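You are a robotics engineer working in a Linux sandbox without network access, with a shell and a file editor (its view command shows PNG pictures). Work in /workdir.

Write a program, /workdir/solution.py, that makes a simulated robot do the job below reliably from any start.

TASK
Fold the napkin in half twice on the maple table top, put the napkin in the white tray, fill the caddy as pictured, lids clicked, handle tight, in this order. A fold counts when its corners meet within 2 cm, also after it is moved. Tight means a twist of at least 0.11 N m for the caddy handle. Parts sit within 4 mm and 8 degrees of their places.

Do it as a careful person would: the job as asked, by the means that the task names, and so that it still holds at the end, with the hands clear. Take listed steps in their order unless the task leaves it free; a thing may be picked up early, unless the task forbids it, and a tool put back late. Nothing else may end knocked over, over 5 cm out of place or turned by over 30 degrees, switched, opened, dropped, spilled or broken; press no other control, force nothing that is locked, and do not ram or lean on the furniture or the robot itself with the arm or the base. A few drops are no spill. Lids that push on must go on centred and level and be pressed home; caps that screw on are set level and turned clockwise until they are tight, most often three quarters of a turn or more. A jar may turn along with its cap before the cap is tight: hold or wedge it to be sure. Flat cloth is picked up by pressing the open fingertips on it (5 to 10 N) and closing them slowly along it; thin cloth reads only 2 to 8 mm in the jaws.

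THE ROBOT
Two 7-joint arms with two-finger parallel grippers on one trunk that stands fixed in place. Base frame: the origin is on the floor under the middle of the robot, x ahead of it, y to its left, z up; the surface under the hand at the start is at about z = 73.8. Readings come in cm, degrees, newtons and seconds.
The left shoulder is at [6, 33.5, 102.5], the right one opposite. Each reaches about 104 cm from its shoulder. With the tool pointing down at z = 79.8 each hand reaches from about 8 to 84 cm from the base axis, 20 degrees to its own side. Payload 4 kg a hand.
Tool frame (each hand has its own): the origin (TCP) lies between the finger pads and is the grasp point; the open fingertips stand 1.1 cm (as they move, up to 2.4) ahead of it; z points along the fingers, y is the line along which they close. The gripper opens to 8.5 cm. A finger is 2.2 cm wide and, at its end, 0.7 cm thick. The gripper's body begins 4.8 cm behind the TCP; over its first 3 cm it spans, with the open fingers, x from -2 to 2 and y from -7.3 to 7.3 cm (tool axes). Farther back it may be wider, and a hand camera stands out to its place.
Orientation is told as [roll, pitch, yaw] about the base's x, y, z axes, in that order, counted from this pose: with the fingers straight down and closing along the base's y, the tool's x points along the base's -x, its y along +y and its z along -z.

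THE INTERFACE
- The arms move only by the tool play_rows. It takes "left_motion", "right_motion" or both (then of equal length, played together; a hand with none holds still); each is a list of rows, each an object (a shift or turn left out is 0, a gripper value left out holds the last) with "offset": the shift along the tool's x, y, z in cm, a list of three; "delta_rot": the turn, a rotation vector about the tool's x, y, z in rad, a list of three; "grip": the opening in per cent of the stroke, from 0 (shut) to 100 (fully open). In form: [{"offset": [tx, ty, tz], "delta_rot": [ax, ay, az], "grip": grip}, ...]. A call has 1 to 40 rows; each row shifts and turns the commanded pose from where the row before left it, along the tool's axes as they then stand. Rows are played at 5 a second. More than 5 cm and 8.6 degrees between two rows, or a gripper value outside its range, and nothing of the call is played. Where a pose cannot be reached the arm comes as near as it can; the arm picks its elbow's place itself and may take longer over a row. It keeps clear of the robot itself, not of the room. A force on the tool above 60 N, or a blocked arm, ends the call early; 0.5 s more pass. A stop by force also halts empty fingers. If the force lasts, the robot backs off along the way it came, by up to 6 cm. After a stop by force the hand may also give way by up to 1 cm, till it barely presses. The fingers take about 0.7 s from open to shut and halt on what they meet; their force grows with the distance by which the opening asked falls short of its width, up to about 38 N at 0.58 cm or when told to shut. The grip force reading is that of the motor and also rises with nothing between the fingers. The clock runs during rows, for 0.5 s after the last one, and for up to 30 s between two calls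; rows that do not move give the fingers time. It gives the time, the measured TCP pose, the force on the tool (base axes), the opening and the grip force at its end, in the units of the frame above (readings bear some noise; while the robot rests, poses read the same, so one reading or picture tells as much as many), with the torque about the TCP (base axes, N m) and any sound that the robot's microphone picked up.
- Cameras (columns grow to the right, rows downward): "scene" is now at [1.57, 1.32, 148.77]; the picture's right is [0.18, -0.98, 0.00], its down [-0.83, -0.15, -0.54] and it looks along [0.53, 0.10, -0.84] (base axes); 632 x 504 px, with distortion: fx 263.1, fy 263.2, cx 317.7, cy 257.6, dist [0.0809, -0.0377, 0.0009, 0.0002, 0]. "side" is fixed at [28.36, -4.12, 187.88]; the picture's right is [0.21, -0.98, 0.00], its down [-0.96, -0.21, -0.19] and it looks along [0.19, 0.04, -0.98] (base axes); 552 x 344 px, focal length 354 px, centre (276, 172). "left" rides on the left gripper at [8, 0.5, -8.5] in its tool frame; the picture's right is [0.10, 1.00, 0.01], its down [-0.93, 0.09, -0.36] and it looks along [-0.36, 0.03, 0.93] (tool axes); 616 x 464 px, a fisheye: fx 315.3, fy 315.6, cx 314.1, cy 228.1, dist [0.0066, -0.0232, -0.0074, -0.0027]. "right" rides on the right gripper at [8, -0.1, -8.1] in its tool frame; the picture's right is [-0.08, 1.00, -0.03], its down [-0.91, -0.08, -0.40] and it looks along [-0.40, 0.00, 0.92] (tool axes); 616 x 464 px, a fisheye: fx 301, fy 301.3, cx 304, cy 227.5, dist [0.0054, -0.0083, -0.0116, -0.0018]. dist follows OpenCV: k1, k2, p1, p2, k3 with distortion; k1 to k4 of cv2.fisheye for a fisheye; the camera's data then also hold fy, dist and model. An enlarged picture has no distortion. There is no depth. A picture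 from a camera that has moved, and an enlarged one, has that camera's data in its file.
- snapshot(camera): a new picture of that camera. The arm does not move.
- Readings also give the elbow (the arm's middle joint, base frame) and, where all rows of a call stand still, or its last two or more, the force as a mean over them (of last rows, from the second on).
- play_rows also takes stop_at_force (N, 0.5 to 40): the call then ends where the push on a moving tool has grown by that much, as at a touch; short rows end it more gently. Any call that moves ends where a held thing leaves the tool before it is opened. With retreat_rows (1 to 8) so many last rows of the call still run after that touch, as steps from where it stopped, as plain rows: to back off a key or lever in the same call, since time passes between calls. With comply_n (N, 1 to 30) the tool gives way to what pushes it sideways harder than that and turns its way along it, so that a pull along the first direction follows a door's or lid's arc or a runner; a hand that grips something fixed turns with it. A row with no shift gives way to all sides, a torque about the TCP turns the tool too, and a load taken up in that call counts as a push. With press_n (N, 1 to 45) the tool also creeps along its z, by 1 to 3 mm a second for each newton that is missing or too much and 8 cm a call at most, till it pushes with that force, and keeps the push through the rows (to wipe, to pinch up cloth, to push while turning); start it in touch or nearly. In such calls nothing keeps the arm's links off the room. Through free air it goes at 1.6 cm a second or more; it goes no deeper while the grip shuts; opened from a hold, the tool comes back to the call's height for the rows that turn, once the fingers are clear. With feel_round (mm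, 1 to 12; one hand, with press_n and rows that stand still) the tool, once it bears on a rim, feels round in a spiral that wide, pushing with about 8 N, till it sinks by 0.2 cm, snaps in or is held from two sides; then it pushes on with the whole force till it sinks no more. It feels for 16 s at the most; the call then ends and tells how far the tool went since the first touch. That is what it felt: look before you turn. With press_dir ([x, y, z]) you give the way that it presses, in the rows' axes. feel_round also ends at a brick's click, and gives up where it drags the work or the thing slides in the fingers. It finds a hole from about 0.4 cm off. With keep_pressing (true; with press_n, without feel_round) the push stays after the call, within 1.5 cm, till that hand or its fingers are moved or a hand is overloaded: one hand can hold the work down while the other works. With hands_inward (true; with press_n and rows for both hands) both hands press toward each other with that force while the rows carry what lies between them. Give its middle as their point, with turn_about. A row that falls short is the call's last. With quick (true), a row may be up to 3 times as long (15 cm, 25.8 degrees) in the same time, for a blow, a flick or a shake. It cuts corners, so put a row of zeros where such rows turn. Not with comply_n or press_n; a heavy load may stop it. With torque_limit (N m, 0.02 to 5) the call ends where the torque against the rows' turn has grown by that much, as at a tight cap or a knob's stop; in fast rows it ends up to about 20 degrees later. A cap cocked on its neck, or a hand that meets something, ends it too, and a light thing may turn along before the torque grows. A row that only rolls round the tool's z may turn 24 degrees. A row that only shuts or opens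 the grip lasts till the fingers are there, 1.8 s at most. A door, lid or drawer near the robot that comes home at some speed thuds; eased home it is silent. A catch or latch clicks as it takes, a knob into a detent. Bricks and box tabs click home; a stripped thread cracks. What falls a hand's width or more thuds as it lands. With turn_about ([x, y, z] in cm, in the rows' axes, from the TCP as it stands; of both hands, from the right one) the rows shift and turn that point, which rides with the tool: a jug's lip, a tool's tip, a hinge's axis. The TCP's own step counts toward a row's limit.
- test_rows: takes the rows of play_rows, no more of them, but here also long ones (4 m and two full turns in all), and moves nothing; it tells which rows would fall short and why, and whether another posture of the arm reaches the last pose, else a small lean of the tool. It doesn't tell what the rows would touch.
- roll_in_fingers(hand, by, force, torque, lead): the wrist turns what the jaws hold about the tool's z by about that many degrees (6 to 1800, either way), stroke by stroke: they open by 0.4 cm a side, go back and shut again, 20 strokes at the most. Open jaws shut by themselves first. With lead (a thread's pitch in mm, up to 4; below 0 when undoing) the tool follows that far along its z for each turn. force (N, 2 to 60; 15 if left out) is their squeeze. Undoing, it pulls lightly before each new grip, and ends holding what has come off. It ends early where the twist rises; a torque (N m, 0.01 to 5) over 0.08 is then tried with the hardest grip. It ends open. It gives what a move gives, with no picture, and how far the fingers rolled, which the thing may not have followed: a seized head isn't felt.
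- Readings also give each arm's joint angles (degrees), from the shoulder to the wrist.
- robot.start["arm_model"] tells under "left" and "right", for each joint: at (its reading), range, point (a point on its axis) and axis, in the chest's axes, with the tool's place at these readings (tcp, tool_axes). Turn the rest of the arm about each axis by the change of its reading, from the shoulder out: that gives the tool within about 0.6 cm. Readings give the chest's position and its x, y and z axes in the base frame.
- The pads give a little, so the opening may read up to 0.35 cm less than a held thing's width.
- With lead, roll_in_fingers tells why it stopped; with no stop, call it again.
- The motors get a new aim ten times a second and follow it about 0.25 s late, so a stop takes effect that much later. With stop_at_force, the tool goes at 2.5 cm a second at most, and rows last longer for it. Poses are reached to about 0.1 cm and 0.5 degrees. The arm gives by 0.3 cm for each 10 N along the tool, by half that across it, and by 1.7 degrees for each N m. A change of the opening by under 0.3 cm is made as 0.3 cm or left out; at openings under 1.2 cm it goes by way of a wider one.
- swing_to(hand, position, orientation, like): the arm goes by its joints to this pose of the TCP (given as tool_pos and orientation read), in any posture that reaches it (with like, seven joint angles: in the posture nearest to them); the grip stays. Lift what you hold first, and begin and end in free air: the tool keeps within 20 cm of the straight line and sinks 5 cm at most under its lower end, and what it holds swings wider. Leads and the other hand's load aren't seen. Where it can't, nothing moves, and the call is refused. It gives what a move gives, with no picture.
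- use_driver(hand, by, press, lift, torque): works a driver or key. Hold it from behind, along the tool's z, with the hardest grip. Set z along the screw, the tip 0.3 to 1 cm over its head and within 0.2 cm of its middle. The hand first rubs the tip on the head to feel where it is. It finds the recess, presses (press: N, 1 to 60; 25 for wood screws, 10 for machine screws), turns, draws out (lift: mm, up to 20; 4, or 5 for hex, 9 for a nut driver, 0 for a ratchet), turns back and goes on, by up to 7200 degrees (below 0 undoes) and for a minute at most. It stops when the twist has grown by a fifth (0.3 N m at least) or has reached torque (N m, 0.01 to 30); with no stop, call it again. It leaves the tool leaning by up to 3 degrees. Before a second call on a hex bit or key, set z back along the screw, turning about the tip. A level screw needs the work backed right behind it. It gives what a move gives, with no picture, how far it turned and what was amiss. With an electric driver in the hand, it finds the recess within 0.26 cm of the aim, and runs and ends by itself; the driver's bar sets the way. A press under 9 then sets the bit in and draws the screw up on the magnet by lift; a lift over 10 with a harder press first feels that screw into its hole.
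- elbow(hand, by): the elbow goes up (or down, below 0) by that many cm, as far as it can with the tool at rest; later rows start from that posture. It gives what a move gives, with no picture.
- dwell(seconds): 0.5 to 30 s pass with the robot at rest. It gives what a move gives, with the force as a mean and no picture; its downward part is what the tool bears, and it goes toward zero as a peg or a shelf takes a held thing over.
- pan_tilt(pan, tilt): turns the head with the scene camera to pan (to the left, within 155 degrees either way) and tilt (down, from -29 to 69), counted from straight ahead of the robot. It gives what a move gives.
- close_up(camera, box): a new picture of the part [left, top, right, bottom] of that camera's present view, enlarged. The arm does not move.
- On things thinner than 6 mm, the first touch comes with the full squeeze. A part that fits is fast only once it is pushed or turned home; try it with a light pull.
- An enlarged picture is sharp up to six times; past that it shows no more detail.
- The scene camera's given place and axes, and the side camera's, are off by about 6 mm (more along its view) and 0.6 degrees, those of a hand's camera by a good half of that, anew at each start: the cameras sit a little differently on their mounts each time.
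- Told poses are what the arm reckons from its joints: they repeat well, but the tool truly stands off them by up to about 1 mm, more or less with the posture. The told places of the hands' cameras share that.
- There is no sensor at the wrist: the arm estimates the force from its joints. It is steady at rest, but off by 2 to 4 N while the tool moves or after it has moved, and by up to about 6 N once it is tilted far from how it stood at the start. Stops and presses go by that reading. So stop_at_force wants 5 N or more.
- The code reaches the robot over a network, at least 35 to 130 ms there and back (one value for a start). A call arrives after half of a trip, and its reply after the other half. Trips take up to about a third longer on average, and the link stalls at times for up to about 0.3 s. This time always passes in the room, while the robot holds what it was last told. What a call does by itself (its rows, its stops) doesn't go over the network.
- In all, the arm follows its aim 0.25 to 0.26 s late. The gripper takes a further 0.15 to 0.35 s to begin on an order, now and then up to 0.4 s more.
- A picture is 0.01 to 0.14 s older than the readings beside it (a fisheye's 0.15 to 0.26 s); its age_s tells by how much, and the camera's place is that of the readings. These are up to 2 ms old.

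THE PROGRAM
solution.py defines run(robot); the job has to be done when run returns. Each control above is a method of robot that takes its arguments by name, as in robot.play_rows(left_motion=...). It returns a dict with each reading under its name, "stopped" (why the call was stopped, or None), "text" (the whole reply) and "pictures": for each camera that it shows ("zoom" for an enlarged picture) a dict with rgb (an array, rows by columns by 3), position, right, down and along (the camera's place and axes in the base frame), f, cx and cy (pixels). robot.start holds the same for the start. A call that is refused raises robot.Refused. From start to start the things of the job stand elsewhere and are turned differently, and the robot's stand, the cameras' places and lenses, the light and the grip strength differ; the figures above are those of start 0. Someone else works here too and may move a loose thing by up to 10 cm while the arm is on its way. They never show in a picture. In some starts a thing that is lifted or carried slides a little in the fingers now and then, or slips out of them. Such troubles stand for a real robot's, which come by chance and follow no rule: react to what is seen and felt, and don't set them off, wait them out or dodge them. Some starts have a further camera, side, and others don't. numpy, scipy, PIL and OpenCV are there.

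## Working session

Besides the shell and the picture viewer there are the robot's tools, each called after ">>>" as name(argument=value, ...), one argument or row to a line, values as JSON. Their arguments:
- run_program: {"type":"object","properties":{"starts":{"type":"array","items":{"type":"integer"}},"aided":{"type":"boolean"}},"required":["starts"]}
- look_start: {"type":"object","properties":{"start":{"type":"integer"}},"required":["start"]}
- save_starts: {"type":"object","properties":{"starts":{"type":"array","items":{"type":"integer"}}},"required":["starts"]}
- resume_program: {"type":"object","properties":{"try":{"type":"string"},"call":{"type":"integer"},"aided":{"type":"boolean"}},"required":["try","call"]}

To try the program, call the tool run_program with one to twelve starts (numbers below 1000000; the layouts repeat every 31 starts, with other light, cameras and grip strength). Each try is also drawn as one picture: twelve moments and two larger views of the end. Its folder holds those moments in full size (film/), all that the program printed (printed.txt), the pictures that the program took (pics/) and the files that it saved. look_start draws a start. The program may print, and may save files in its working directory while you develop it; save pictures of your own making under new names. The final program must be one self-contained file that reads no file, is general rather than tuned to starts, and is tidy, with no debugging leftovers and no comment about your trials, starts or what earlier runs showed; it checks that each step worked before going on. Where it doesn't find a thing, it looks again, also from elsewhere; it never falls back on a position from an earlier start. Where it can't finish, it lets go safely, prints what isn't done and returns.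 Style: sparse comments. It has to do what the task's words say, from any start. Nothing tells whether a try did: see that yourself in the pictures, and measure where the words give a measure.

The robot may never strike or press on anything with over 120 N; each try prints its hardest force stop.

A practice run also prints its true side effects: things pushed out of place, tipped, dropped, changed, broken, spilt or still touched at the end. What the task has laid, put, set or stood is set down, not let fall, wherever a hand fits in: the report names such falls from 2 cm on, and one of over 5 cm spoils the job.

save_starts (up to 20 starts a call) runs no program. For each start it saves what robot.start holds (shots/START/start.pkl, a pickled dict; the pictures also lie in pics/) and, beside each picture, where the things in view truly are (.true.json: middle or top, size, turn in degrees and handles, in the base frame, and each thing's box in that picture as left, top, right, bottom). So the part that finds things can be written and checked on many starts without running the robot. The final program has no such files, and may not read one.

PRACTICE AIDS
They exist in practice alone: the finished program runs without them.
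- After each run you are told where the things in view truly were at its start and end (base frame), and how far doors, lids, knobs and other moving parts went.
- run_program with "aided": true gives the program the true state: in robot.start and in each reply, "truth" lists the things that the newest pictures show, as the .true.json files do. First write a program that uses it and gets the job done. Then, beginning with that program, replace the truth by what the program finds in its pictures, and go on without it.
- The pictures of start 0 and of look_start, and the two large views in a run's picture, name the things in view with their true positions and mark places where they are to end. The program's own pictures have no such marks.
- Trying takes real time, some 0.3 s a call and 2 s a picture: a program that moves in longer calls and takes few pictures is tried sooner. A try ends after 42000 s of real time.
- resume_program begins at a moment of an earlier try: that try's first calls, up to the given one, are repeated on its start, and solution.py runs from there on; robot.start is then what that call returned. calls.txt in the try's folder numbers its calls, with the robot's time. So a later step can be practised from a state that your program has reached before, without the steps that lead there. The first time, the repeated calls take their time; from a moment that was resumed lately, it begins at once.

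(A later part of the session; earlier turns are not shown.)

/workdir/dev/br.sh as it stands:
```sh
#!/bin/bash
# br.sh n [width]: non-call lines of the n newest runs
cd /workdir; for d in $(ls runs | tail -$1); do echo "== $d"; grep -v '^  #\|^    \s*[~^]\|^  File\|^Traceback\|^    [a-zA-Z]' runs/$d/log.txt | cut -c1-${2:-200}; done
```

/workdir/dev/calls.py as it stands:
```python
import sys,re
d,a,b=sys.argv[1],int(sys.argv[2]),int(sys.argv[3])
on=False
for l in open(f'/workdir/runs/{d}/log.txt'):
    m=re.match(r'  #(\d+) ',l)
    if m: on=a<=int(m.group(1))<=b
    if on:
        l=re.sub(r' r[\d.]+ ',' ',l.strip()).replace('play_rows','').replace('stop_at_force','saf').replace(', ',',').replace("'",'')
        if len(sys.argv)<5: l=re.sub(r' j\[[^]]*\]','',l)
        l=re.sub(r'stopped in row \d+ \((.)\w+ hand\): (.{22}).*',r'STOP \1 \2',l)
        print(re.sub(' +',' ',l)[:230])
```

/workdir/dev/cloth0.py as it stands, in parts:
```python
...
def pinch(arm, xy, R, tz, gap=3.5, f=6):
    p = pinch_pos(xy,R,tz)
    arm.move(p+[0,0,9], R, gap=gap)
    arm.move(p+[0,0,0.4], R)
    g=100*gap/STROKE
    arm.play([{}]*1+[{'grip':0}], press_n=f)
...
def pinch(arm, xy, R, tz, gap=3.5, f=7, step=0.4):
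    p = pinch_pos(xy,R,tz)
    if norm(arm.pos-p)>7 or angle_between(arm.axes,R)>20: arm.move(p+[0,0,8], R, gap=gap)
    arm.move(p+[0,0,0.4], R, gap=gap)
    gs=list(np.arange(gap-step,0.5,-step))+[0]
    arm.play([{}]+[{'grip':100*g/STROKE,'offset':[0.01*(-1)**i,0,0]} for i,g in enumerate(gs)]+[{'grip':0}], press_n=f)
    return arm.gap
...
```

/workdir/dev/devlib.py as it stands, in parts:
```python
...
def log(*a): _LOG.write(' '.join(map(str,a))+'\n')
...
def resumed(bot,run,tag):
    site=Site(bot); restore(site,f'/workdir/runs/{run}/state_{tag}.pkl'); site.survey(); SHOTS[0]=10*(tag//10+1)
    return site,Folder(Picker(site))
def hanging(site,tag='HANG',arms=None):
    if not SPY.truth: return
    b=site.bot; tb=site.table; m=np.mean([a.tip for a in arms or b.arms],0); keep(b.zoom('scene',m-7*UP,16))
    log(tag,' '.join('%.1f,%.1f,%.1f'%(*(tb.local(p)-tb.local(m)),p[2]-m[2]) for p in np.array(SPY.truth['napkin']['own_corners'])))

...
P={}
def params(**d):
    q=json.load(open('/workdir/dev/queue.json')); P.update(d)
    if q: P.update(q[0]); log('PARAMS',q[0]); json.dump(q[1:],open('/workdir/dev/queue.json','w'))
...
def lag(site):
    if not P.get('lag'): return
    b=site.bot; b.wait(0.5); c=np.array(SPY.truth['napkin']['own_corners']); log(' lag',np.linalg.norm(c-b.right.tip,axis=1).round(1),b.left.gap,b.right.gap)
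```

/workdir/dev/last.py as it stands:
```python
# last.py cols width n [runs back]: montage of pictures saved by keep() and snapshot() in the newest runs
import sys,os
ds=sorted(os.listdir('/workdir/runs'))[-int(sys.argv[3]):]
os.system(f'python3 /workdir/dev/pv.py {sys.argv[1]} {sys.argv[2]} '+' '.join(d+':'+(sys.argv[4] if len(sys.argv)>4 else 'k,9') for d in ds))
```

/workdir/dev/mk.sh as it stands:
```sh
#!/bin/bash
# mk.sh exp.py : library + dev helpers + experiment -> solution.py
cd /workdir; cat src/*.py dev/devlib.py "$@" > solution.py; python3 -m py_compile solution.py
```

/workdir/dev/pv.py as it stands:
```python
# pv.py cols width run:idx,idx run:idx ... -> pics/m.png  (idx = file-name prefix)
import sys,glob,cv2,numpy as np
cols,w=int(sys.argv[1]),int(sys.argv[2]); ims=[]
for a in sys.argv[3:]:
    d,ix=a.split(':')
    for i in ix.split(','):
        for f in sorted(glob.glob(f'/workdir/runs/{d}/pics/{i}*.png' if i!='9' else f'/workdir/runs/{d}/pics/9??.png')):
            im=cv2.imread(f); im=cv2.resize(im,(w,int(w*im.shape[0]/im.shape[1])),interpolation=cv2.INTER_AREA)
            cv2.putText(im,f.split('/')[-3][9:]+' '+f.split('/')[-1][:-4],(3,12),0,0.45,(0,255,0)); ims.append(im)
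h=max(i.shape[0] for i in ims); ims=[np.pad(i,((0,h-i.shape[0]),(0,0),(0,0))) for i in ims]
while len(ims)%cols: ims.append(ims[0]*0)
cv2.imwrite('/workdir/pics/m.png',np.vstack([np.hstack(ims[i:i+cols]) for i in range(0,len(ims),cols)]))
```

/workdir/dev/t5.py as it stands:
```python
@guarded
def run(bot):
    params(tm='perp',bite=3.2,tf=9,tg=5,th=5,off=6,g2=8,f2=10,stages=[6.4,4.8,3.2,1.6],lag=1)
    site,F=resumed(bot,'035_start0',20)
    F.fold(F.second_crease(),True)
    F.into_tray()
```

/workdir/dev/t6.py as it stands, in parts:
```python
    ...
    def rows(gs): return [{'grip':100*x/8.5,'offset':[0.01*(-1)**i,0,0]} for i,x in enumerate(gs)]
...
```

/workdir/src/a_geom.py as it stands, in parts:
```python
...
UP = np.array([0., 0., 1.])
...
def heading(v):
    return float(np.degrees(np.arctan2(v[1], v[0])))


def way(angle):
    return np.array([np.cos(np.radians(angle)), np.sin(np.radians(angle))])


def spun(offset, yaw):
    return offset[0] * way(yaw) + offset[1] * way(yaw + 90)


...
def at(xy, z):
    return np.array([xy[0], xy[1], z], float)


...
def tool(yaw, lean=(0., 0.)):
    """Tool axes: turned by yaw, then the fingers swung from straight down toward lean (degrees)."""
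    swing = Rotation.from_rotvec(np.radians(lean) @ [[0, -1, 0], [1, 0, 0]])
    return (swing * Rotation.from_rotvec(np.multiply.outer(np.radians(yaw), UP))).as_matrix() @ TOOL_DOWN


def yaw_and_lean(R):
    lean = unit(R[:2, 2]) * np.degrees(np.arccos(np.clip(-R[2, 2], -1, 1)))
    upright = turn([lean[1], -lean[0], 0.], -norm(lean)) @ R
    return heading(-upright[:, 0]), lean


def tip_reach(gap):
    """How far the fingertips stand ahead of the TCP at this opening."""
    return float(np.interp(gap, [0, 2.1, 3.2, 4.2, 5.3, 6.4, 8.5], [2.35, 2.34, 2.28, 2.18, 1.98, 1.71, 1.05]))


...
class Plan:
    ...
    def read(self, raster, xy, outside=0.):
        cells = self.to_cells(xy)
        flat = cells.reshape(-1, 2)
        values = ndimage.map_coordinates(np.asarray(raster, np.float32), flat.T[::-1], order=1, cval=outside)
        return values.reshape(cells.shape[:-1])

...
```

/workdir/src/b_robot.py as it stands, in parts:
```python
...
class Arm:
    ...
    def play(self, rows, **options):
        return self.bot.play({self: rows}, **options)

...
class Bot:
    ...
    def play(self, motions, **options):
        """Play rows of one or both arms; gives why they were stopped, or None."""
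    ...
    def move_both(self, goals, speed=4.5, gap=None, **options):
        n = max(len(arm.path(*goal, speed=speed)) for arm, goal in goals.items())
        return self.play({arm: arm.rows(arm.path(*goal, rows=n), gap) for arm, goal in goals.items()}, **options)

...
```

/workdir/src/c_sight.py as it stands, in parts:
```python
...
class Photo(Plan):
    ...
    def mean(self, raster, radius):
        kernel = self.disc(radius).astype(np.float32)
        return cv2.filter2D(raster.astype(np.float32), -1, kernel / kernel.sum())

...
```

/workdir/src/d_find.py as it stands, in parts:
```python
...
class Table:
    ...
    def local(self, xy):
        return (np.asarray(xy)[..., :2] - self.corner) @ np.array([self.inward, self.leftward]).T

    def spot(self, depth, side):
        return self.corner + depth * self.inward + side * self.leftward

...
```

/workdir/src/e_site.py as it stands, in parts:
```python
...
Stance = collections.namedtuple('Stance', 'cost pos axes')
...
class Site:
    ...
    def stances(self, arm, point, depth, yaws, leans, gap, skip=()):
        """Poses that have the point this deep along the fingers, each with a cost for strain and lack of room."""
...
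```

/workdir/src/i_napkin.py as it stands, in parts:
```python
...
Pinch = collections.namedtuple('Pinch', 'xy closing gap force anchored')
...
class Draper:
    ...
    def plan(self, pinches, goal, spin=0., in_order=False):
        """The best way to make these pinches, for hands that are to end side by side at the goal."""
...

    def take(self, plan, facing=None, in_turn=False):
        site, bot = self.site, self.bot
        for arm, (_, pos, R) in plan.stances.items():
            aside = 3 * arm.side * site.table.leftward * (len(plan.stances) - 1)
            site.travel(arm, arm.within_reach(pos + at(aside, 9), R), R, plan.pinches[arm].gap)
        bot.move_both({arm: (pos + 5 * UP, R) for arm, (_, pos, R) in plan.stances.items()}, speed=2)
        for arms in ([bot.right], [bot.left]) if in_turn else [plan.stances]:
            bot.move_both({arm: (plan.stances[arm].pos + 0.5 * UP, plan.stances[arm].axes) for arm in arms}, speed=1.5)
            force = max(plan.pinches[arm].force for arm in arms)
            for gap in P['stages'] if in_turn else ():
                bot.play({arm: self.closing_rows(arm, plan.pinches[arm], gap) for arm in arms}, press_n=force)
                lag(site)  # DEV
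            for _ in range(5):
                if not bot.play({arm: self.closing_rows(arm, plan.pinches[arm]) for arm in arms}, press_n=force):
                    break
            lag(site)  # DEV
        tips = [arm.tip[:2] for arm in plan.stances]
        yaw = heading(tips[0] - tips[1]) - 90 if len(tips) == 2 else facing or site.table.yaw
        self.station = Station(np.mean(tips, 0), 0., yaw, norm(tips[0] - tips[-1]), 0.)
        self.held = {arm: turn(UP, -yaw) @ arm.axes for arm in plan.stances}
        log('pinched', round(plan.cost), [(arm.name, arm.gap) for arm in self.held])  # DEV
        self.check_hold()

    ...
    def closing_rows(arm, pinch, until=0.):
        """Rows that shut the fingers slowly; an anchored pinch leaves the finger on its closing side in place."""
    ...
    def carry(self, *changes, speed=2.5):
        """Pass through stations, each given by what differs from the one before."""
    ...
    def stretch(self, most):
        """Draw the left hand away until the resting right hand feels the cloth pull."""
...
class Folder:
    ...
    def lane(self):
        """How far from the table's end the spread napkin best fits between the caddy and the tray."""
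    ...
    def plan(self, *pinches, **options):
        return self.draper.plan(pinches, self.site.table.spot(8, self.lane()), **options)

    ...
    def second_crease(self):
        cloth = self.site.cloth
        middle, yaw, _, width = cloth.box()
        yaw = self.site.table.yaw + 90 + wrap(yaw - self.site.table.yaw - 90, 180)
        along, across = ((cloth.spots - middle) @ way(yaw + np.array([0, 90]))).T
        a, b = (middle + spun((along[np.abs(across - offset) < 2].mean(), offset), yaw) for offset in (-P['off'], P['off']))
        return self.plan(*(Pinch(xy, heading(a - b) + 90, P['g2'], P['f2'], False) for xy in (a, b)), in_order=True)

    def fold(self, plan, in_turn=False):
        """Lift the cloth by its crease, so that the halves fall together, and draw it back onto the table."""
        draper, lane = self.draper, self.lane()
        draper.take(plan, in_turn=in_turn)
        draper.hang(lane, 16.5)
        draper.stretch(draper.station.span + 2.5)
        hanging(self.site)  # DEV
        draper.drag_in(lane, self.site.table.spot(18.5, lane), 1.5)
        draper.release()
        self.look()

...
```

>>> resume_program(
  try="035_start0",
  call=206,
  aided=true,
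)

```text
start 0: the program ran to its end; ended at 500 s after 80 calls; force stops 0; side effects: none; picture: runs/046_start0/film.png
truly, at the start (base frame, cm): napkin middle [58.8, 9.7, 75.5], its own corners [[51.7, 19.1, 73.9], [52.2, 12.8, 74.0], [70.7, -1.1, 73.8], [52.4, 11.7, 75.3]], 29% lying open; maple table top top [65.0, 47.8, 73.8], turned -85.0 degrees; tray top [54.9, 37.4, 74.2], turned -43.0 degrees; sprinkle caddy middle [66.1, -14.7, 75.6], turned 87.0 degrees; pink sprinkle shaker middle [48.4, -32.0, 76.8], turned -78.0 degrees; blue sprinkle shaker middle [49.6, 0.3, 76.8], turned 144.0 degrees; yellow sprinkle shaker middle [64.6, -24.9, 76.8], turned 72.0 degrees; purple sprinkle shaker middle [41.8, -23.1, 76.8], turned -140.0 degrees; pink shaker lid middle [55.4, -6.7, 74.5], turned -41.0 degrees; blue shaker lid middle [52.1, -25.4, 74.5], turned -132.0 degrees; yellow shaker lid middle [50.4, -17.3, 74.5], turned -33.0 degrees; purple shaker lid middle [74.0, -31.8, 74.5], turned -22.0 degrees; caddy handle middle [42.2, -31.2, 75.2], turned -63.0 degrees; white tray middle [54.9, 37.4, 74.8], turned -43.0 degrees
truly, at the end (base frame, cm): napkin middle [54.8, 37.8, 74.6], its own corners [[56.7, 26.9, 74.3], [56.7, 27.2, 74.2], [54.7, 26.5, 74.2], [53.6, 27.1, 74.5]], 26% lying open; maple table top top [65.0, 47.8, 73.8], turned -85.0 degrees; tray top [54.9, 37.4, 74.2], turned -43.0 degrees; sprinkle caddy middle [66.1, -14.7, 75.6], turned 87.0 degrees; pink sprinkle shaker middle [48.4, -32.0, 76.8], turned -78.0 degrees; blue sprinkle shaker middle [58.5, -29.9, 76.8], turned 114.0 degrees; yellow sprinkle shaker middle [64.6, -24.9, 76.8], turned 72.0 degrees; purple sprinkle shaker middle [41.8, -23.1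, 76.8], turned -140.0 degrees; pink shaker lid middle [43.3, -16.3, 74.5], turned -31.0 degrees; blue shaker lid middle [52.1, -25.4, 74.5], turned -132.0 degrees; yellow shaker lid middle [50.4, -17.3, 74.5], turned -33.0 degrees; purple shaker lid middle [74.0, -31.8, 74.5], turned -22.0 degrees; caddy handle middle [42.2, -31.2, 75.2], turned -63.0 degrees; white pack middle [39.8, 54.5, 74.8], turned -83.0 degrees; pink pack middle [41.4, 66.6, 74.8], turned -83.0 degrees; blue pack middle [50.0, 59.4, 74.8], turned -77.0 degrees
```

```bash
cd /workdir; dev/br.sh 1 250; python3 dev/last.py 3 400 1
```

```text
== 046_start0
 lag [15.2 15.2 15.7 14.9] 8.03 6.21
 lag [14.4 14.4 14.8 14.1] 8.03 4.61
 lag [13.5 13.7 14.2 13.6] 8.03 2.96
 lag [12.9 12.9 13.6 13.6] 8.03 1.39
 lag [12.8 12.6 13.6 13.6] 8.03 0.52
 lag [12.8 12.5 13.5 13.6] 6.41 0.52
 lag [12.8 12.6 13.6 13.6] 4.61 0.49
 lag [12.7 12.6 13.6 13.5] 2.96 0.49
 lag [12.6 12.6 13.6 13.4] 1.51 0.49
 lag [12.2 12.6 13.5 13.3] 0.29 0.49
pinched 46 [('left', 0.29), ('right', 0.49)]
stretched 10.8 -> 12.1 pull 2.7 5
HANG -0.1,-8.0,-12.2 0.4,-7.9,-12.8 0.9,-7.0,-14.5 -0.3,-6.3,-14.8
NAP 30 call 265 7.2,34.8,0.0 6.6,35.1,0.0 4.7,36.3,0.0 4.4,36.8,0.4 open 0.28 near [0.6 0.6 0.7 0.7] spread 3.4 box 18.4 16.9
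 lag [18.4 18.7 19.3 18.8] 2.96 0.2
pinched 0 [('right', 0.2)]
carried [(0.7, 0)]
NAP 31 call 286 24.3,63.8,0.5 24.3,64.1,0.4 22.2,63.6,0.4 21.2,64.3,0.7 open 0.26 near [0.3 0.3 1.3 1.3] spread 3.1 box 17.6 17.3
```

```bash
cd /workdir && python3 - <<'E'
p='src/i_napkin.py'; s=open(p).read()
a=s.index("        bot.move_both({arm: (pos + 5 * UP, R)"); b=s.index("        tips = [arm.tip[:2]")
s=s[:a]+'''        for height in (6, 0.5):
            bot.move_both({arm: (pos + height * UP, R) for arm, (_, pos, R) in plan.stances.items()}, speed=1.5)
        force = max(pinch.force for pinch in plan.pinches.values())
        for _ in range(5):
            if not bot.play({arm: self.closing_rows(arm, pinch, P['until'] * pinch.gap) for arm, pinch in plan.pinches.items()}, press_n=force):
                break
        lag(site)  # DEV
        bot.play({arm: arm.rows([(arm.pos + P['rise'] * UP, arm.axes)] * 5, [arm.gap / 2, 0, 0, 0, 0]) for arm in plan.pinches})
        lag(site)  # DEV
'''+s[b:]
s=s.replace(", in_turn=False","").replace(", in_turn=in_turn","")
open(p,'w').write(s)
E
sed -i "s/stages=[^]]*\]/until=0.33,rise=0.6/; s/F.fold(F.second_crease(),True)/F.fold(F.second_crease())/" dev/t5.py; dev/mk.sh dev/t5.py; echo '[]' > dev/queue.json
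```

```text
(no output)
```

>>> resume_program(
  try="035_start0",
  call=206,
  aided=true,
)

```text
start 0: the program ran to its end; ended at 468 s after 61 calls; force stops 0; side effects: none; picture: runs/047_start0/film.png
truly, at the start (base frame, cm): napkin middle [58.8, 9.7, 75.5], its own corners [[51.7, 19.1, 73.9], [52.2, 12.8, 74.0], [70.7, -1.1, 73.8], [52.4, 11.7, 75.3]], 29% lying open; maple table top top [65.0, 47.8, 73.8], turned -85.0 degrees; tray top [54.9, 37.4, 74.2], turned -43.0 degrees; sprinkle caddy middle [66.1, -14.7, 75.6], turned 87.0 degrees; pink sprinkle shaker middle [48.4, -32.0, 76.8], turned -78.0 degrees; blue sprinkle shaker middle [49.6, 0.3, 76.8], turned 144.0 degrees; yellow sprinkle shaker middle [64.6, -24.9, 76.8], turned 72.0 degrees; purple sprinkle shaker middle [41.8, -23.1, 76.8], turned -140.0 degrees; pink shaker lid middle [55.4, -6.7, 74.5], turned -41.0 degrees; blue shaker lid middle [52.1, -25.4, 74.5], turned -132.0 degrees; yellow shaker lid middle [50.4, -17.3, 74.5], turned -33.0 degrees; purple shaker lid middle [74.0, -31.8, 74.5], turned -22.0 degrees; caddy handle middle [42.2, -31.2, 75.2], turned -63.0 degrees; white tray middle [54.9, 37.4, 74.8], turned -43.0 degrees
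truly, at the end (base frame, cm): napkin middle [54.4, 38.2, 74.6], its own corners [[56.3, 27.5, 74.5], [56.1, 27.9, 74.2], [54.7, 27.0, 74.2], [55.9, 27.4, 74.4]], 27% lying open; maple table top top [65.0, 47.8, 73.8], turned -85.0 degrees; tray top [54.9, 37.4, 74.2], turned -43.0 degrees; sprinkle caddy middle [66.1, -14.7, 75.6], turned 87.0 degrees; pink sprinkle shaker middle [48.4, -32.0, 76.8], turned -78.0 degrees; blue sprinkle shaker middle [58.5, -29.9, 76.8], turned 114.0 degrees; yellow sprinkle shaker middle [64.6, -24.9, 76.8], turned 72.0 degrees; purple sprinkle shaker middle [41.8, -23.1, 76.8], turned -140.0 degrees; pink shaker lid middle [43.3, -16.3, 74.5], turned -31.0 degrees; blue shaker lid middle [52.1, -25.4, 74.5], turned -132.0 degrees; yellow shaker lid middle [50.4, -17.3, 74.5], turned -33.0 degrees; purple shaker lid middle [74.0, -31.8, 74.5], turned -22.0 degrees; caddy handle middle [42.2, -31.2, 75.2], turned -63.0 degrees; white pack middle [39.8, 54.5, 74.8], turned -83.0 degrees; pink pack middle [41.4, 66.6, 74.8], turned -83.0 degrees; pink pretzel box left front ear middle [37.6, 80.3, 73.9], turned to -0.0 degrees (shut 90.0, open 0.0)
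truly, parts that move: pink pretzel box left front ear turns from 90 (shut) to 0 (open) degrees: -0 at the start, -0 to -0 on the way, -0 at the end
```

```bash
cd /workdir; dev/br.sh 1 250; python3 dev/calls.py 047_start0 220 226 | cut -c1-175
```

```text
== 047_start0
 lag [13.5 13.3 13.8 13.4] 2.49 2.44
 lag [12.9 12.7 13.5 13.1] 0.52 0.29
pinched 46 [('left', 0.52), ('right', 0.29)]
stretched 11.1 -> 11.5 pull 1.3 2
HANG -0.8,-8.8,-12.5 0.9,-7.8,-12.8 0.9,-7.1,-14.4 0.0,-8.4,-13.0
NAP 30 call 244 6.2,34.4,0.1 6.6,35.2,0.0 4.8,36.1,0.0 6.1,34.6,0.0 open 0.27 near [0.2 0.7 2.  0.2] spread 2.2 box 18.2 17.2
 lag [19.  18.5 19.2 19.2] 2.96 1.48
 lag [18.6 18.3 19.  18.7] 2.96 0.2
pinched 0 [('right', 0.2)]
NAP 31 call 267 23.9,64.4,0.7 23.8,64.9,0.4 22.3,64.1,0.4 23.5,64.4,0.6 open 0.27 near [0.4 0.5 1.3 0.4] spread 1.7 box 17.3 16.7
#220 t381.9 L [52.95,6.22,75.85] [0.1,-35.2,-175.9] F[-0.9,1.5,0.6] g8.03 R [40.2,5.17,75.42] [-0.1,-0.2,-175.8] F[-1.7,0.7,0.0] g8.0
#221 {press_n: 10} t386.9 L [52.92,6.24,76.42] [-0.8,-34.9,-175.4] F[-3.2,4.1,13.5] g2.49 R [40.38,5.31,76.28] [-0.2,0.3,-175.9] F[1.1,0.3,9.3] g2.44
#222 dwell {seconds: 0.5} t388.0
lag [13.5 13.3 13.8 13.4] 2.49 2.44
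#223 t394.4 L [52.91,6.17,76.45] [-0.2,-35.1,-175.6] F[-1.2,1.7,5.4] g0.52 R [40.24,5.21,76.32] [-0.1,-0.2,-175.9] F[0.4,1.5,1.8] g0.29
#224 dwell {seconds: 0.5} t395.6
lag [12.9 12.7 13.5 13.1] 0.52 0.29
pinched 46 [(left,0.52),(right,0.29)]
#225 t397.0 L [52.66,6.19,79.42] [-0.3,-35.1,-175.6] F[-1.2,2.1,1.3] g0.52 R [40.36,5.21,80.07] [-0.2,-0.2,-175.9] F[-1.5,2.0,-0.4] g0.29
#226 t403.9 L [29.17,10.86,93.06] [-17.0,-34.0,-75.1] F[-0.2,2.8,2.1] g0.29 R [29.87,-1.58,93.59] [-0.1,-0.3,-85.1] F[-1.5,2.8,-0.3] g0.29
```

```bash
cd /workdir && cat > dev/t6.py <<'E'
@guarded
def run(bot):
    params(off=6,g2=8,f2=10,until=0.33,rise=1.3,lag=1,lean=0,dy=0,yaw=0)
    site,F=resumed(bot,'035_start0',20); tb=site.table; L,A=bot.arms; D=F.draper
    plan=F.second_crease()
    if P['lean'] or P['yaw'] or P['dy']:
        for arm,lean in ((A,P['lean']),(L,P['lean']-38)):
            R=tool(yaw_and_lean(plan.stances[arm].axes)[0]+P['yaw']*(arm is A),lean*way(tb.yaw))
            plan.stances[arm]=Stance(0,at(plan.pinches[arm].xy+P['dy']*tb.leftward,tb.z+1.1*abs(np.sin(np.radians(lean))))-tip_reach(P['g2'])*R[:,2],R)
    D.take(plan)
    D.carry(dict(height=4),speed=1); D.carry(dict(height=16.5)); lag(site)
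    D.carry(dict(yaw=tb.yaw,xy=tb.spot(-5,F.lane()))); lag(site)
    D.stretch(D.station.span+2.5); lag(site); hanging(site)
E
dev/mk.sh dev/t6.py; echo '[{"rise":1.3},{"lean":20,"rise":0.7}]' > dev/queue.json
```

```text
(no output)
```

>>> resume_program(
  try="035_start0",
  call=206,
  aided=true,
)

```text
start 0: the program ran to its end; ended at 407 s after 26 calls; force stops 0; side effects: ws napkin is still touched; picture: runs/048_start0/film.png
truly, at the start (base frame, cm): napkin middle [58.8, 9.7, 75.5], its own corners [[51.7, 19.1, 73.9], [52.2, 12.8, 74.0], [70.7, -1.1, 73.8], [52.4, 11.7, 75.3]], 29% lying open; maple table top top [65.0, 47.8, 73.8], turned -85.0 degrees; tray top [54.9, 37.4, 74.2], turned -43.0 degrees; sprinkle caddy middle [66.1, -14.7, 75.6], turned 87.0 degrees; pink sprinkle shaker middle [48.4, -32.0, 76.8], turned -78.0 degrees; blue sprinkle shaker middle [49.6, 0.3, 76.8], turned 144.0 degrees; yellow sprinkle shaker middle [64.6, -24.9, 76.8], turned 72.0 degrees; purple sprinkle shaker middle [41.8, -23.1, 76.8], turned -140.0 degrees; pink shaker lid middle [55.4, -6.7, 74.5], turned -41.0 degrees; blue shaker lid middle [52.1, -25.4, 74.5], turned -132.0 degrees; yellow shaker lid middle [50.4, -17.3, 74.5], turned -33.0 degrees; purple shaker lid middle [74.0, -31.8, 74.5], turned -22.0 degrees; caddy handle middle [42.2, -31.2, 75.2], turned -63.0 degrees; white tray middle [54.9, 37.4, 74.8], turned -43.0 degrees
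truly, at the end (base frame, cm): napkin middle [29.2, 3.9, 84.0], its own corners [[29.7, -4.3, 77.4], [30.4, -3.4, 77.2], [30.9, -2.4, 75.5], [29.9, -2.5, 75.3]], 6% lying open; maple table top top [65.0, 47.8, 73.8], turned -85.0 degrees; tray top [54.9, 37.4, 74.2], turned -43.0 degrees; sprinkle caddy middle [66.1, -14.7, 75.6], turned 87.0 degrees; pink sprinkle shaker middle [48.4, -32.0, 76.8], turned -78.0 degrees; blue sprinkle shaker middle [58.5, -29.9, 76.8], turned 114.0 degrees; yellow sprinkle shaker middle [64.6, -24.9, 76.8], turned 72.0 degrees; purple sprinkle shaker middle [41.8, -23.1, 76.8], turned -140.0 degrees; pink shaker lid middle [43.3, -16.3, 74.5], turned -31.0 degrees; blue shaker lid middle [52.1, -25.4, 74.5], turned -132.0 degrees; yellow shaker lid middle [50.4, -17.3, 74.5], turned -33.0 degrees; purple shaker lid middle [74.0, -31.8, 74.5], turned -22.0 degrees; caddy handle middle [42.2, -31.2, 75.2], turned -63.0 degrees; white tray middle [54.9, 37.4, 74.8], turned -43.0 degrees
```

>>> resume_program(
  try="035_start0",
  call=206,
  aided=true,
)

```text
start 0: the program ran to its end; ended at 409 s after 26 calls; force stops 0; side effects: ws napkin is still touched; picture: runs/049_start0/film.png
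truly, at the start (base frame, cm): napkin middle [58.8, 9.7, 75.5], its own corners [[51.7, 19.1, 73.9], [52.2, 12.8, 74.0], [70.7, -1.1, 73.8], [52.4, 11.7, 75.3]], 29% lying open; maple table top top [65.0, 47.8, 73.8], turned -85.0 degrees; tray top [54.9, 37.4, 74.2], turned -43.0 degrees; sprinkle caddy middle [66.1, -14.7, 75.6], turned 87.0 degrees; pink sprinkle shaker middle [48.4, -32.0, 76.8], turned -78.0 degrees; blue sprinkle shaker middle [49.6, 0.3, 76.8], turned 144.0 degrees; yellow sprinkle shaker middle [64.6, -24.9, 76.8], turned 72.0 degrees; purple sprinkle shaker middle [41.8, -23.1, 76.8], turned -140.0 degrees; pink shaker lid middle [55.4, -6.7, 74.5], turned -41.0 degrees; blue shaker lid middle [52.1, -25.4, 74.5], turned -132.0 degrees; yellow shaker lid middle [50.4, -17.3, 74.5], turned -33.0 degrees; purple shaker lid middle [74.0, -31.8, 74.5], turned -22.0 degrees; caddy handle middle [42.2, -31.2, 75.2], turned -63.0 degrees; white tray middle [54.9, 37.4, 74.8], turned -43.0 degrees
truly, at the end (base frame, cm): napkin middle [29.2, 3.7, 84.5], its own corners [[29.7, -3.9, 77.3], [30.7, -3.2, 77.4], [30.6, -2.4, 75.6], [30.0, -3.5, 77.2]], 5% lying open; maple table top top [65.0, 47.8, 73.8], turned -85.0 degrees; tray top [54.9, 37.4, 74.2], turned -43.0 degrees; sprinkle caddy middle [66.1, -14.7, 75.6], turned 87.0 degrees; pink sprinkle shaker middle [48.4, -32.0, 76.8], turned -78.0 degrees; blue sprinkle shaker middle [58.5, -29.9, 76.8], turned 114.0 degrees; yellow sprinkle shaker middle [64.6, -24.9, 76.8], turned 72.0 degrees; purple sprinkle shaker middle [41.8, -23.1, 76.8], turned -140.0 degrees; pink shaker lid middle [43.3, -16.3, 74.5], turned -31.0 degrees; blue shaker lid middle [52.1, -25.4, 74.5], turned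 -132.0 degrees; yellow shaker lid middle [50.4, -17.3, 74.5], turned -33.0 degrees; purple shaker lid middle [74.0, -31.8, 74.5], turned -22.0 degrees; caddy handle middle [42.2, -31.2, 75.2], turned -63.0 degrees; white tray middle [54.9, 37.4, 74.8], turned -43.0 degrees
```

```bash
cd /workdir; dev/br.sh 2 250
```

```text
== 048_start0
PARAMS {'rise': 1.3}
 lag [13.4 13.4 14.5 14.1] 2.49 2.64
 lag [13.3 13.  14.3 14.2] 0.29 0.32
pinched 46 [('left', 0.29), ('right', 0.32)]
 lag [13.3 13.2 14.9 15.1] 0.29 0.32
 lag [13.3 13.2 15.  15.1] 0.29 0.32
stretched 11.0 -> 11.1 pull 0.7 1
 lag [13.2 13.3 14.9 15.1] 0.29 0.32
HANG -0.5,-8.4,-12.9 0.3,-7.6,-13.1 0.9,-6.6,-14.8 -0.1,-6.6,-15.0
== 049_start0
PARAMS {'lean': 20, 'rise': 0.7}
 lag [13.6 13.4 13.9 13.4] 2.49 2.44
 lag [12.8 13.  13.9 13. ] 0.32 0.32
pinched 46 [('left', 0.32), ('right', 0.32)]
 lag [13.  12.9 14.7 13.1] 0.29 0.32
 lag [13.2 12.8 14.8 13.2] 0.29 0.32
stretched 11.3 -> 11.5 pull 1.0 1
 lag [13.1 12.9 14.6 13.1] 0.29 0.32
HANG -0.4,-8.0,-12.9 0.7,-7.4,-12.8 0.6,-6.6,-14.6 -0.1,-7.6,-13.0
```

```bash
cd /workdir; echo '[{"rise":0.6,"g2":5.4,"until":0.3,"f2":12,"off":6.3},{"rise":0.6,"g2":6.0,"until":0.3,"f2":12,"off":6.3},{"rise":0.5,"g2":4.8,"until":0.25,"f2":12,"off":6.3}]' > dev/queue.json; sed -i "s/D.carry(dict(height=16.5)); lag(site)/D.carry(dict(height=16.5))/; s/F.lane()))); lag(site)/F.lane())))/; s/2.5); lag(site);/2.5);/" dev/t6.py; dev/mk.sh dev/t6.py
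```

```text
(no output)
```

>>> resume_program(
  try="035_start0",
  call=206,
  aided=true,
)

```text
start 0: the program ran to its end; ended at 406 s after 24 calls; force stops 0; side effects: ws napkin is still touched; picture: runs/050_start0/film.png
truly, at the start (base frame, cm): napkin middle [58.8, 9.7, 75.5], its own corners [[51.7, 19.1, 73.9], [52.2, 12.8, 74.0], [70.7, -1.1, 73.8], [52.4, 11.7, 75.3]], 29% lying open; maple table top top [65.0, 47.8, 73.8], turned -85.0 degrees; tray top [54.9, 37.4, 74.2], turned -43.0 degrees; sprinkle caddy middle [66.1, -14.7, 75.6], turned 87.0 degrees; pink sprinkle shaker middle [48.4, -32.0, 76.8], turned -78.0 degrees; blue sprinkle shaker middle [49.6, 0.3, 76.8], turned 144.0 degrees; yellow sprinkle shaker middle [64.6, -24.9, 76.8], turned 72.0 degrees; purple sprinkle shaker middle [41.8, -23.1, 76.8], turned -140.0 degrees; pink shaker lid middle [55.4, -6.7, 74.5], turned -41.0 degrees; blue shaker lid middle [52.1, -25.4, 74.5], turned -132.0 degrees; yellow shaker lid middle [50.4, -17.3, 74.5], turned -33.0 degrees; purple shaker lid middle [74.0, -31.8, 74.5], turned -22.0 degrees; caddy handle middle [42.2, -31.2, 75.2], turned -63.0 degrees; white tray middle [54.9, 37.4, 74.8], turned -43.0 degrees
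truly, at the end (base frame, cm): napkin middle [28.9, 7.0, 81.3], its own corners [[29.7, -3.5, 76.0], [30.2, -2.2, 75.8], [36.7, 10.4, 74.5], [24.4, 13.6, 69.3]], 15% lying open; maple table top top [65.0, 47.8, 73.8], turned -85.0 degrees; tray top [54.9, 37.4, 74.2], turned -43.0 degrees; sprinkle caddy middle [66.1, -14.7, 75.6], turned 87.0 degrees; pink sprinkle shaker middle [48.4, -32.0, 76.8], turned -78.0 degrees; blue sprinkle shaker middle [58.5, -29.9, 76.8], turned 114.0 degrees; yellow sprinkle shaker middle [64.6, -24.9, 76.8], turned 72.0 degrees; purple sprinkle shaker middle [41.8, -23.1, 76.8], turned -140.0 degrees; pink shaker lid middle [43.3, -16.3, 74.5], turned -31.0 degrees; blue shaker lid middle [52.1, -25.4, 74.5], turned -132.0 degrees; yellow shaker lid middle [50.4, -17.3, 74.5], turned -33.0 degrees; purple shaker lid middle [74.0, -31.8, 74.5], turned -22.0 degrees; caddy handle middle [42.2, -31.2, 75.2], turned -63.0 degrees; white tray middle [54.9, 37.4, 74.8], turned -43.0 degrees
```

>>> resume_program(
  try="035_start0",
  call=206,
  aided=true,
)

```text
start 0: the program ran to its end; ended at 409 s after 25 calls; force stops 0; side effects: ws napkin is still touched; picture: runs/051_start0/film.png
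truly, at the start (base frame, cm): napkin middle [58.8, 9.7, 75.5], its own corners [[51.7, 19.1, 73.9], [52.2, 12.8, 74.0], [70.7, -1.1, 73.8], [52.4, 11.7, 75.3]], 29% lying open; maple table top top [65.0, 47.8, 73.8], turned -85.0 degrees; tray top [54.9, 37.4, 74.2], turned -43.0 degrees; sprinkle caddy middle [66.1, -14.7, 75.6], turned 87.0 degrees; pink sprinkle shaker middle [48.4, -32.0, 76.8], turned -78.0 degrees; blue sprinkle shaker middle [49.6, 0.3, 76.8], turned 144.0 degrees; yellow sprinkle shaker middle [64.6, -24.9, 76.8], turned 72.0 degrees; purple sprinkle shaker middle [41.8, -23.1, 76.8], turned -140.0 degrees; pink shaker lid middle [55.4, -6.7, 74.5], turned -41.0 degrees; blue shaker lid middle [52.1, -25.4, 74.5], turned -132.0 degrees; yellow shaker lid middle [50.4, -17.3, 74.5], turned -33.0 degrees; purple shaker lid middle [74.0, -31.8, 74.5], turned -22.0 degrees; caddy handle middle [42.2, -31.2, 75.2], turned -63.0 degrees; white tray middle [54.9, 37.4, 74.8], turned -43.0 degrees
truly, at the end (base frame, cm): napkin middle [29.3, 3.9, 83.8], its own corners [[29.5, -5.2, 77.7], [31.2, -2.0, 75.9], [30.8, -1.3, 74.3], [31.3, -4.4, 77.3]], 6% lying open; maple table top top [65.0, 47.8, 73.8], turned -85.0 degrees; tray top [54.9, 37.4, 74.2], turned -43.0 degrees; sprinkle caddy middle [66.1, -14.7, 75.6], turned 87.0 degrees; pink sprinkle shaker middle [48.4, -32.0, 76.8], turned -78.0 degrees; blue sprinkle shaker middle [58.5, -29.9, 76.8], turned 114.0 degrees; yellow sprinkle shaker middle [64.6, -24.9, 76.8], turned 72.0 degrees; purple sprinkle shaker middle [41.8, -23.1, 76.8], turned -140.0 degrees; pink shaker lid middle [43.3, -16.3, 74.5], turned -31.0 degrees; blue shaker lid middle [52.1, -25.4, 74.5], turned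 -132.0 degrees; yellow shaker lid middle [50.4, -17.3, 74.5], turned -33.0 degrees; purple shaker lid middle [74.0, -31.8, 74.5], turned -22.0 degrees; caddy handle middle [42.2, -31.2, 75.2], turned -63.0 degrees; white tray middle [54.9, 37.4, 74.8], turned -43.0 degrees
```

>>> resume_program(
  try="035_start0",
  call=206,
  aided=true,
)

```text
start 0: the program ran to its end; ended at 405 s after 24 calls; force stops 0; side effects: ws napkin is still touched; picture: runs/052_start0/film.png
truly, at the start (base frame, cm): napkin middle [58.8, 9.7, 75.5], its own corners [[51.7, 19.1, 73.9], [52.2, 12.8, 74.0], [70.7, -1.1, 73.8], [52.4, 11.7, 75.3]], 29% lying open; maple table top top [65.0, 47.8, 73.8], turned -85.0 degrees; tray top [54.9, 37.4, 74.2], turned -43.0 degrees; sprinkle caddy middle [66.1, -14.7, 75.6], turned 87.0 degrees; pink sprinkle shaker middle [48.4, -32.0, 76.8], turned -78.0 degrees; blue sprinkle shaker middle [49.6, 0.3, 76.8], turned 144.0 degrees; yellow sprinkle shaker middle [64.6, -24.9, 76.8], turned 72.0 degrees; purple sprinkle shaker middle [41.8, -23.1, 76.8], turned -140.0 degrees; pink shaker lid middle [55.4, -6.7, 74.5], turned -41.0 degrees; blue shaker lid middle [52.1, -25.4, 74.5], turned -132.0 degrees; yellow shaker lid middle [50.4, -17.3, 74.5], turned -33.0 degrees; purple shaker lid middle [74.0, -31.8, 74.5], turned -22.0 degrees; caddy handle middle [42.2, -31.2, 75.2], turned -63.0 degrees; white tray middle [54.9, 37.4, 74.8], turned -43.0 degrees
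truly, at the end (base frame, cm): napkin middle [29.3, 6.0, 81.7], its own corners [[29.4, -3.8, 75.9], [29.8, -2.7, 75.7], [36.4, 6.3, 74.6], [29.4, 7.4, 69.6]], 12% lying open; maple table top top [65.0, 47.8, 73.8], turned -85.0 degrees; tray top [54.9, 37.4, 74.2], turned -43.0 degrees; sprinkle caddy middle [66.1, -14.7, 75.6], turned 87.0 degrees; pink sprinkle shaker middle [48.4, -32.0, 76.8], turned -78.0 degrees; blue sprinkle shaker middle [58.5, -29.9, 76.8], turned 114.0 degrees; yellow sprinkle shaker middle [64.6, -24.9, 76.8], turned 72.0 degrees; purple sprinkle shaker middle [41.8, -23.1, 76.8], turned -140.0 degrees; pink shaker lid middle [43.3, -16.3, 74.5], turned -31.0 degrees; blue shaker lid middle [52.1, -25.4, 74.5], turned -132.0 degrees; yellow shaker lid middle [50.4, -17.3, 74.5], turned -33.0 degrees; purple shaker lid middle [74.0, -31.8, 74.5], turned -22.0 degrees; caddy handle middle [42.2, -31.2, 75.2], turned -63.0 degrees; white tray middle [54.9, 37.4, 74.8], turned -43.0 degrees
```

```bash
cd /workdir; dev/br.sh 3 250
```

```text
== 050_start0
PARAMS {'rise': 0.6, 'g2': 5.4, 'until': 0.3, 'f2': 12, 'off': 6.3}
 lag [14.2 14.3 14.7 13.9] 1.39 1.48
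 lag [14.2 14.4 14.7 14. ] 0.2 0.2
pinched 43 [('left', 0.2), ('right', 0.2)]
stretched 11.7 -> 12.2 pull 0.7 2
HANG -0.4,-7.8,-14.3 0.2,-6.4,-14.5 7.8,5.4,-15.8 -4.1,9.7,-21.0
== 051_start0
PARAMS {'rise': 0.6, 'g2': 6.0, 'until': 0.3, 'f2': 12, 'off': 6.3}
 lag [13.7 14.1 15.1 13.7] 1.65 1.59
 lag [13.  14.2 15.2 13.1] 0.35 0.32
pinched 43 [('left', 0.35), ('right', 0.32)]
stretched 11.6 -> 12.0 pull 1.9 2
HANG -0.8,-9.4,-12.5 1.2,-6.4,-14.3 1.0,-5.7,-15.9 1.1,-8.8,-12.9
== 052_start0
PARAMS {'rise': 0.5, 'g2': 4.8, 'until': 0.25, 'f2': 12, 'off': 6.3}
 lag [14.2 14.4 15.  14.6] 1.16 1.07
 lag [14.1 14.3 14.9 14.6] 0.32 0.2
pinched 43 [('left', 0.32), ('right', 0.2)]
stretched 11.9 -> 12.4 pull 0.9 2
HANG -0.6,-8.0,-14.3 -0.1,-7.0,-14.5 7.2,1.4,-15.6 0.4,3.1,-20.6
```

```bash
cd /workdir; python3 - <<'E'
p='src/i_napkin.py'; s=open(p).read()
a=s.index("        a, b = (middle + spun((along["); b=s.index("    def fold(self")
s=s[:a]+'''        edges = across[np.abs(along) < 4]
        a, b = (middle + spun((along[np.abs(across - 0.75 * offset) < 1.5].mean(), offset), yaw)
                for offset in (np.percentile(edges, 1) + P['in_l'], np.percentile(edges, 99) - P['in_r']))
        log('crease', self.site.table.local(a), self.site.table.local(b))  # DEV
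        return self.plan(*(Pinch(xy, heading(a - b) + 90, P['g2'], P['f2'], False) for xy in (a, b)), in_order=True)

'''+s[b:]
open(p,'w').write(s)
E
echo '[{"rise":0.6,"g2":8,"until":0.3,"in_l":1.5,"in_r":0.2},{"rise":0.5,"g2":4.6,"until":0.25,"in_l":0.6,"in_r":0.0}]' > dev/queue.json; sed -i "s/hanging(site)/hanging(site); keep(bot.zoom('right',A.tip,5),True)/" dev/t6.py; dev/mk.sh dev/t6.py
```

```text
(no output)
```

>>> resume_program(
  try="035_start0",
  call=206,
  aided=true,
)

```text
start 0: the program ran to its end; ended at 405 s after 25 calls; force stops 0; side effects: ws napkin is still touched; picture: runs/053_start0/film.png
truly, at the start (base frame, cm): napkin middle [58.8, 9.7, 75.5], its own corners [[51.7, 19.1, 73.9], [52.2, 12.8, 74.0], [70.7, -1.1, 73.8], [52.4, 11.7, 75.3]], 29% lying open; maple table top top [65.0, 47.8, 73.8], turned -85.0 degrees; tray top [54.9, 37.4, 74.2], turned -43.0 degrees; sprinkle caddy middle [66.1, -14.7, 75.6], turned 87.0 degrees; pink sprinkle shaker middle [48.4, -32.0, 76.8], turned -78.0 degrees; blue sprinkle shaker middle [49.6, 0.3, 76.8], turned 144.0 degrees; yellow sprinkle shaker middle [64.6, -24.9, 76.8], turned 72.0 degrees; purple sprinkle shaker middle [41.8, -23.1, 76.8], turned -140.0 degrees; pink shaker lid middle [55.4, -6.7, 74.5], turned -41.0 degrees; blue shaker lid middle [52.1, -25.4, 74.5], turned -132.0 degrees; yellow shaker lid middle [50.4, -17.3, 74.5], turned -33.0 degrees; purple shaker lid middle [74.0, -31.8, 74.5], turned -22.0 degrees; caddy handle middle [42.2, -31.2, 75.2], turned -63.0 degrees; white tray middle [54.9, 37.4, 74.8], turned -43.0 degrees
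truly, at the end (base frame, cm): napkin middle [29.2, 4.9, 84.4], its own corners [[29.7, -3.1, 77.5], [30.7, -2.7, 77.7], [31.0, -1.6, 75.8], [30.0, -1.5, 75.6]], 6% lying open; maple table top top [65.0, 47.8, 73.8], turned -85.0 degrees; tray top [54.9, 37.4, 74.2], turned -43.0 degrees; sprinkle caddy middle [66.1, -14.7, 75.6], turned 87.0 degrees; pink sprinkle shaker middle [48.4, -32.0, 76.8], turned -78.0 degrees; blue sprinkle shaker middle [58.5, -29.9, 76.8], turned 114.0 degrees; yellow sprinkle shaker middle [64.6, -24.9, 76.8], turned 72.0 degrees; purple sprinkle shaker middle [41.8, -23.1, 76.8], turned -140.0 degrees; pink shaker lid middle [43.3, -16.3, 74.5], turned -31.0 degrees; blue shaker lid middle [52.1, -25.4, 74.5], turned -132.0 degrees; yellow shaker lid middle [50.4, -17.3, 74.5], turned -33.0 degrees; purple shaker lid middle [74.0, -31.8, 74.5], turned -22.0 degrees; caddy handle middle [42.2, -31.2, 75.2], turned -63.0 degrees; white tray middle [54.9, 37.4, 74.8], turned -43.0 degrees
```

>>> resume_program(
  try="035_start0",
  call=206,
  aided=true,
)

```text
start 0: the program ran to its end; ended at 405 s after 25 calls; force stops 0; side effects: ws napkin is still touched; picture: runs/054_start0/film.png
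truly, at the start (base frame, cm): napkin middle [58.8, 9.7, 75.5], its own corners [[51.7, 19.1, 73.9], [52.2, 12.8, 74.0], [70.7, -1.1, 73.8], [52.4, 11.7, 75.3]], 29% lying open; maple table top top [65.0, 47.8, 73.8], turned -85.0 degrees; tray top [54.9, 37.4, 74.2], turned -43.0 degrees; sprinkle caddy middle [66.1, -14.7, 75.6], turned 87.0 degrees; pink sprinkle shaker middle [48.4, -32.0, 76.8], turned -78.0 degrees; blue sprinkle shaker middle [49.6, 0.3, 76.8], turned 144.0 degrees; yellow sprinkle shaker middle [64.6, -24.9, 76.8], turned 72.0 degrees; purple sprinkle shaker middle [41.8, -23.1, 76.8], turned -140.0 degrees; pink shaker lid middle [55.4, -6.7, 74.5], turned -41.0 degrees; blue shaker lid middle [52.1, -25.4, 74.5], turned -132.0 degrees; yellow shaker lid middle [50.4, -17.3, 74.5], turned -33.0 degrees; purple shaker lid middle [74.0, -31.8, 74.5], turned -22.0 degrees; caddy handle middle [42.2, -31.2, 75.2], turned -63.0 degrees; white tray middle [54.9, 37.4, 74.8], turned -43.0 degrees
truly, at the end (base frame, cm): napkin middle [29.1, 6.7, 81.9], its own corners [[28.7, -3.4, 76.0], [30.1, -2.0, 75.8], [34.1, 4.6, 73.9], [27.9, 7.5, 70.0]], 11% lying open; maple table top top [65.0, 47.8, 73.8], turned -85.0 degrees; tray top [54.9, 37.4, 74.2], turned -43.0 degrees; sprinkle caddy middle [66.1, -14.7, 75.6], turned 87.0 degrees; pink sprinkle shaker middle [48.4, -32.0, 76.8], turned -78.0 degrees; blue sprinkle shaker middle [58.5, -29.9, 76.8], turned 114.0 degrees; yellow sprinkle shaker middle [64.6, -24.9, 76.8], turned 72.0 degrees; purple sprinkle shaker middle [41.8, -23.1, 76.8], turned -140.0 degrees; pink shaker lid middle [43.3, -16.3, 74.5], turned -31.0 degrees; blue shaker lid middle [52.1, -25.4, 74.5], turned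 -132.0 degrees; yellow shaker lid middle [50.4, -17.3, 74.5], turned -33.0 degrees; purple shaker lid middle [74.0, -31.8, 74.5], turned -22.0 degrees; caddy handle middle [42.2, -31.2, 75.2], turned -63.0 degrees; white tray middle [54.9, 37.4, 74.8], turned -43.0 degrees
```

```bash
cd /workdir; dev/br.sh 2 250
```

```text
== 053_start0
PARAMS {'rise': 0.6, 'g2': 8, 'until': 0.3, 'in_l': 1.5, 'in_r': 0.2}
crease [18.24 43.44] [ 3.84 43.61]
 lag [13.4 13.1 13.9 13.6] 2.29 2.29
 lag [12.7 12.7 13.6 13.7] 0.43 0.32
pinched 39 [('left', 0.43), ('right', 0.32)]
stretched 13.9 -> 14.4 pull 0.8 2
HANG -0.7,-7.3,-12.9 0.4,-7.0,-12.7 0.7,-6.0,-14.6 -0.3,-5.8,-14.8
== 054_start0
PARAMS {'rise': 0.5, 'g2': 4.6, 'until': 0.25, 'in_l': 0.6, 'in_r': 0.0}
crease [19.14 43.43] [ 3.64 43.65]
 lag [14.3 14.1 15.5 15.1] 0.99 0.87
 lag [14.4 14.2 15.5 15.2] 0.29 0.17
pinched 36 [('left', 0.29), ('right', 0.17)]
stretched 15.2 -> 15.7 pull 1.7 2
HANG -1.5,-7.7,-14.2 0.1,-6.3,-14.4 4.6,-0.1,-16.3 -1.0,3.2,-20.2
```

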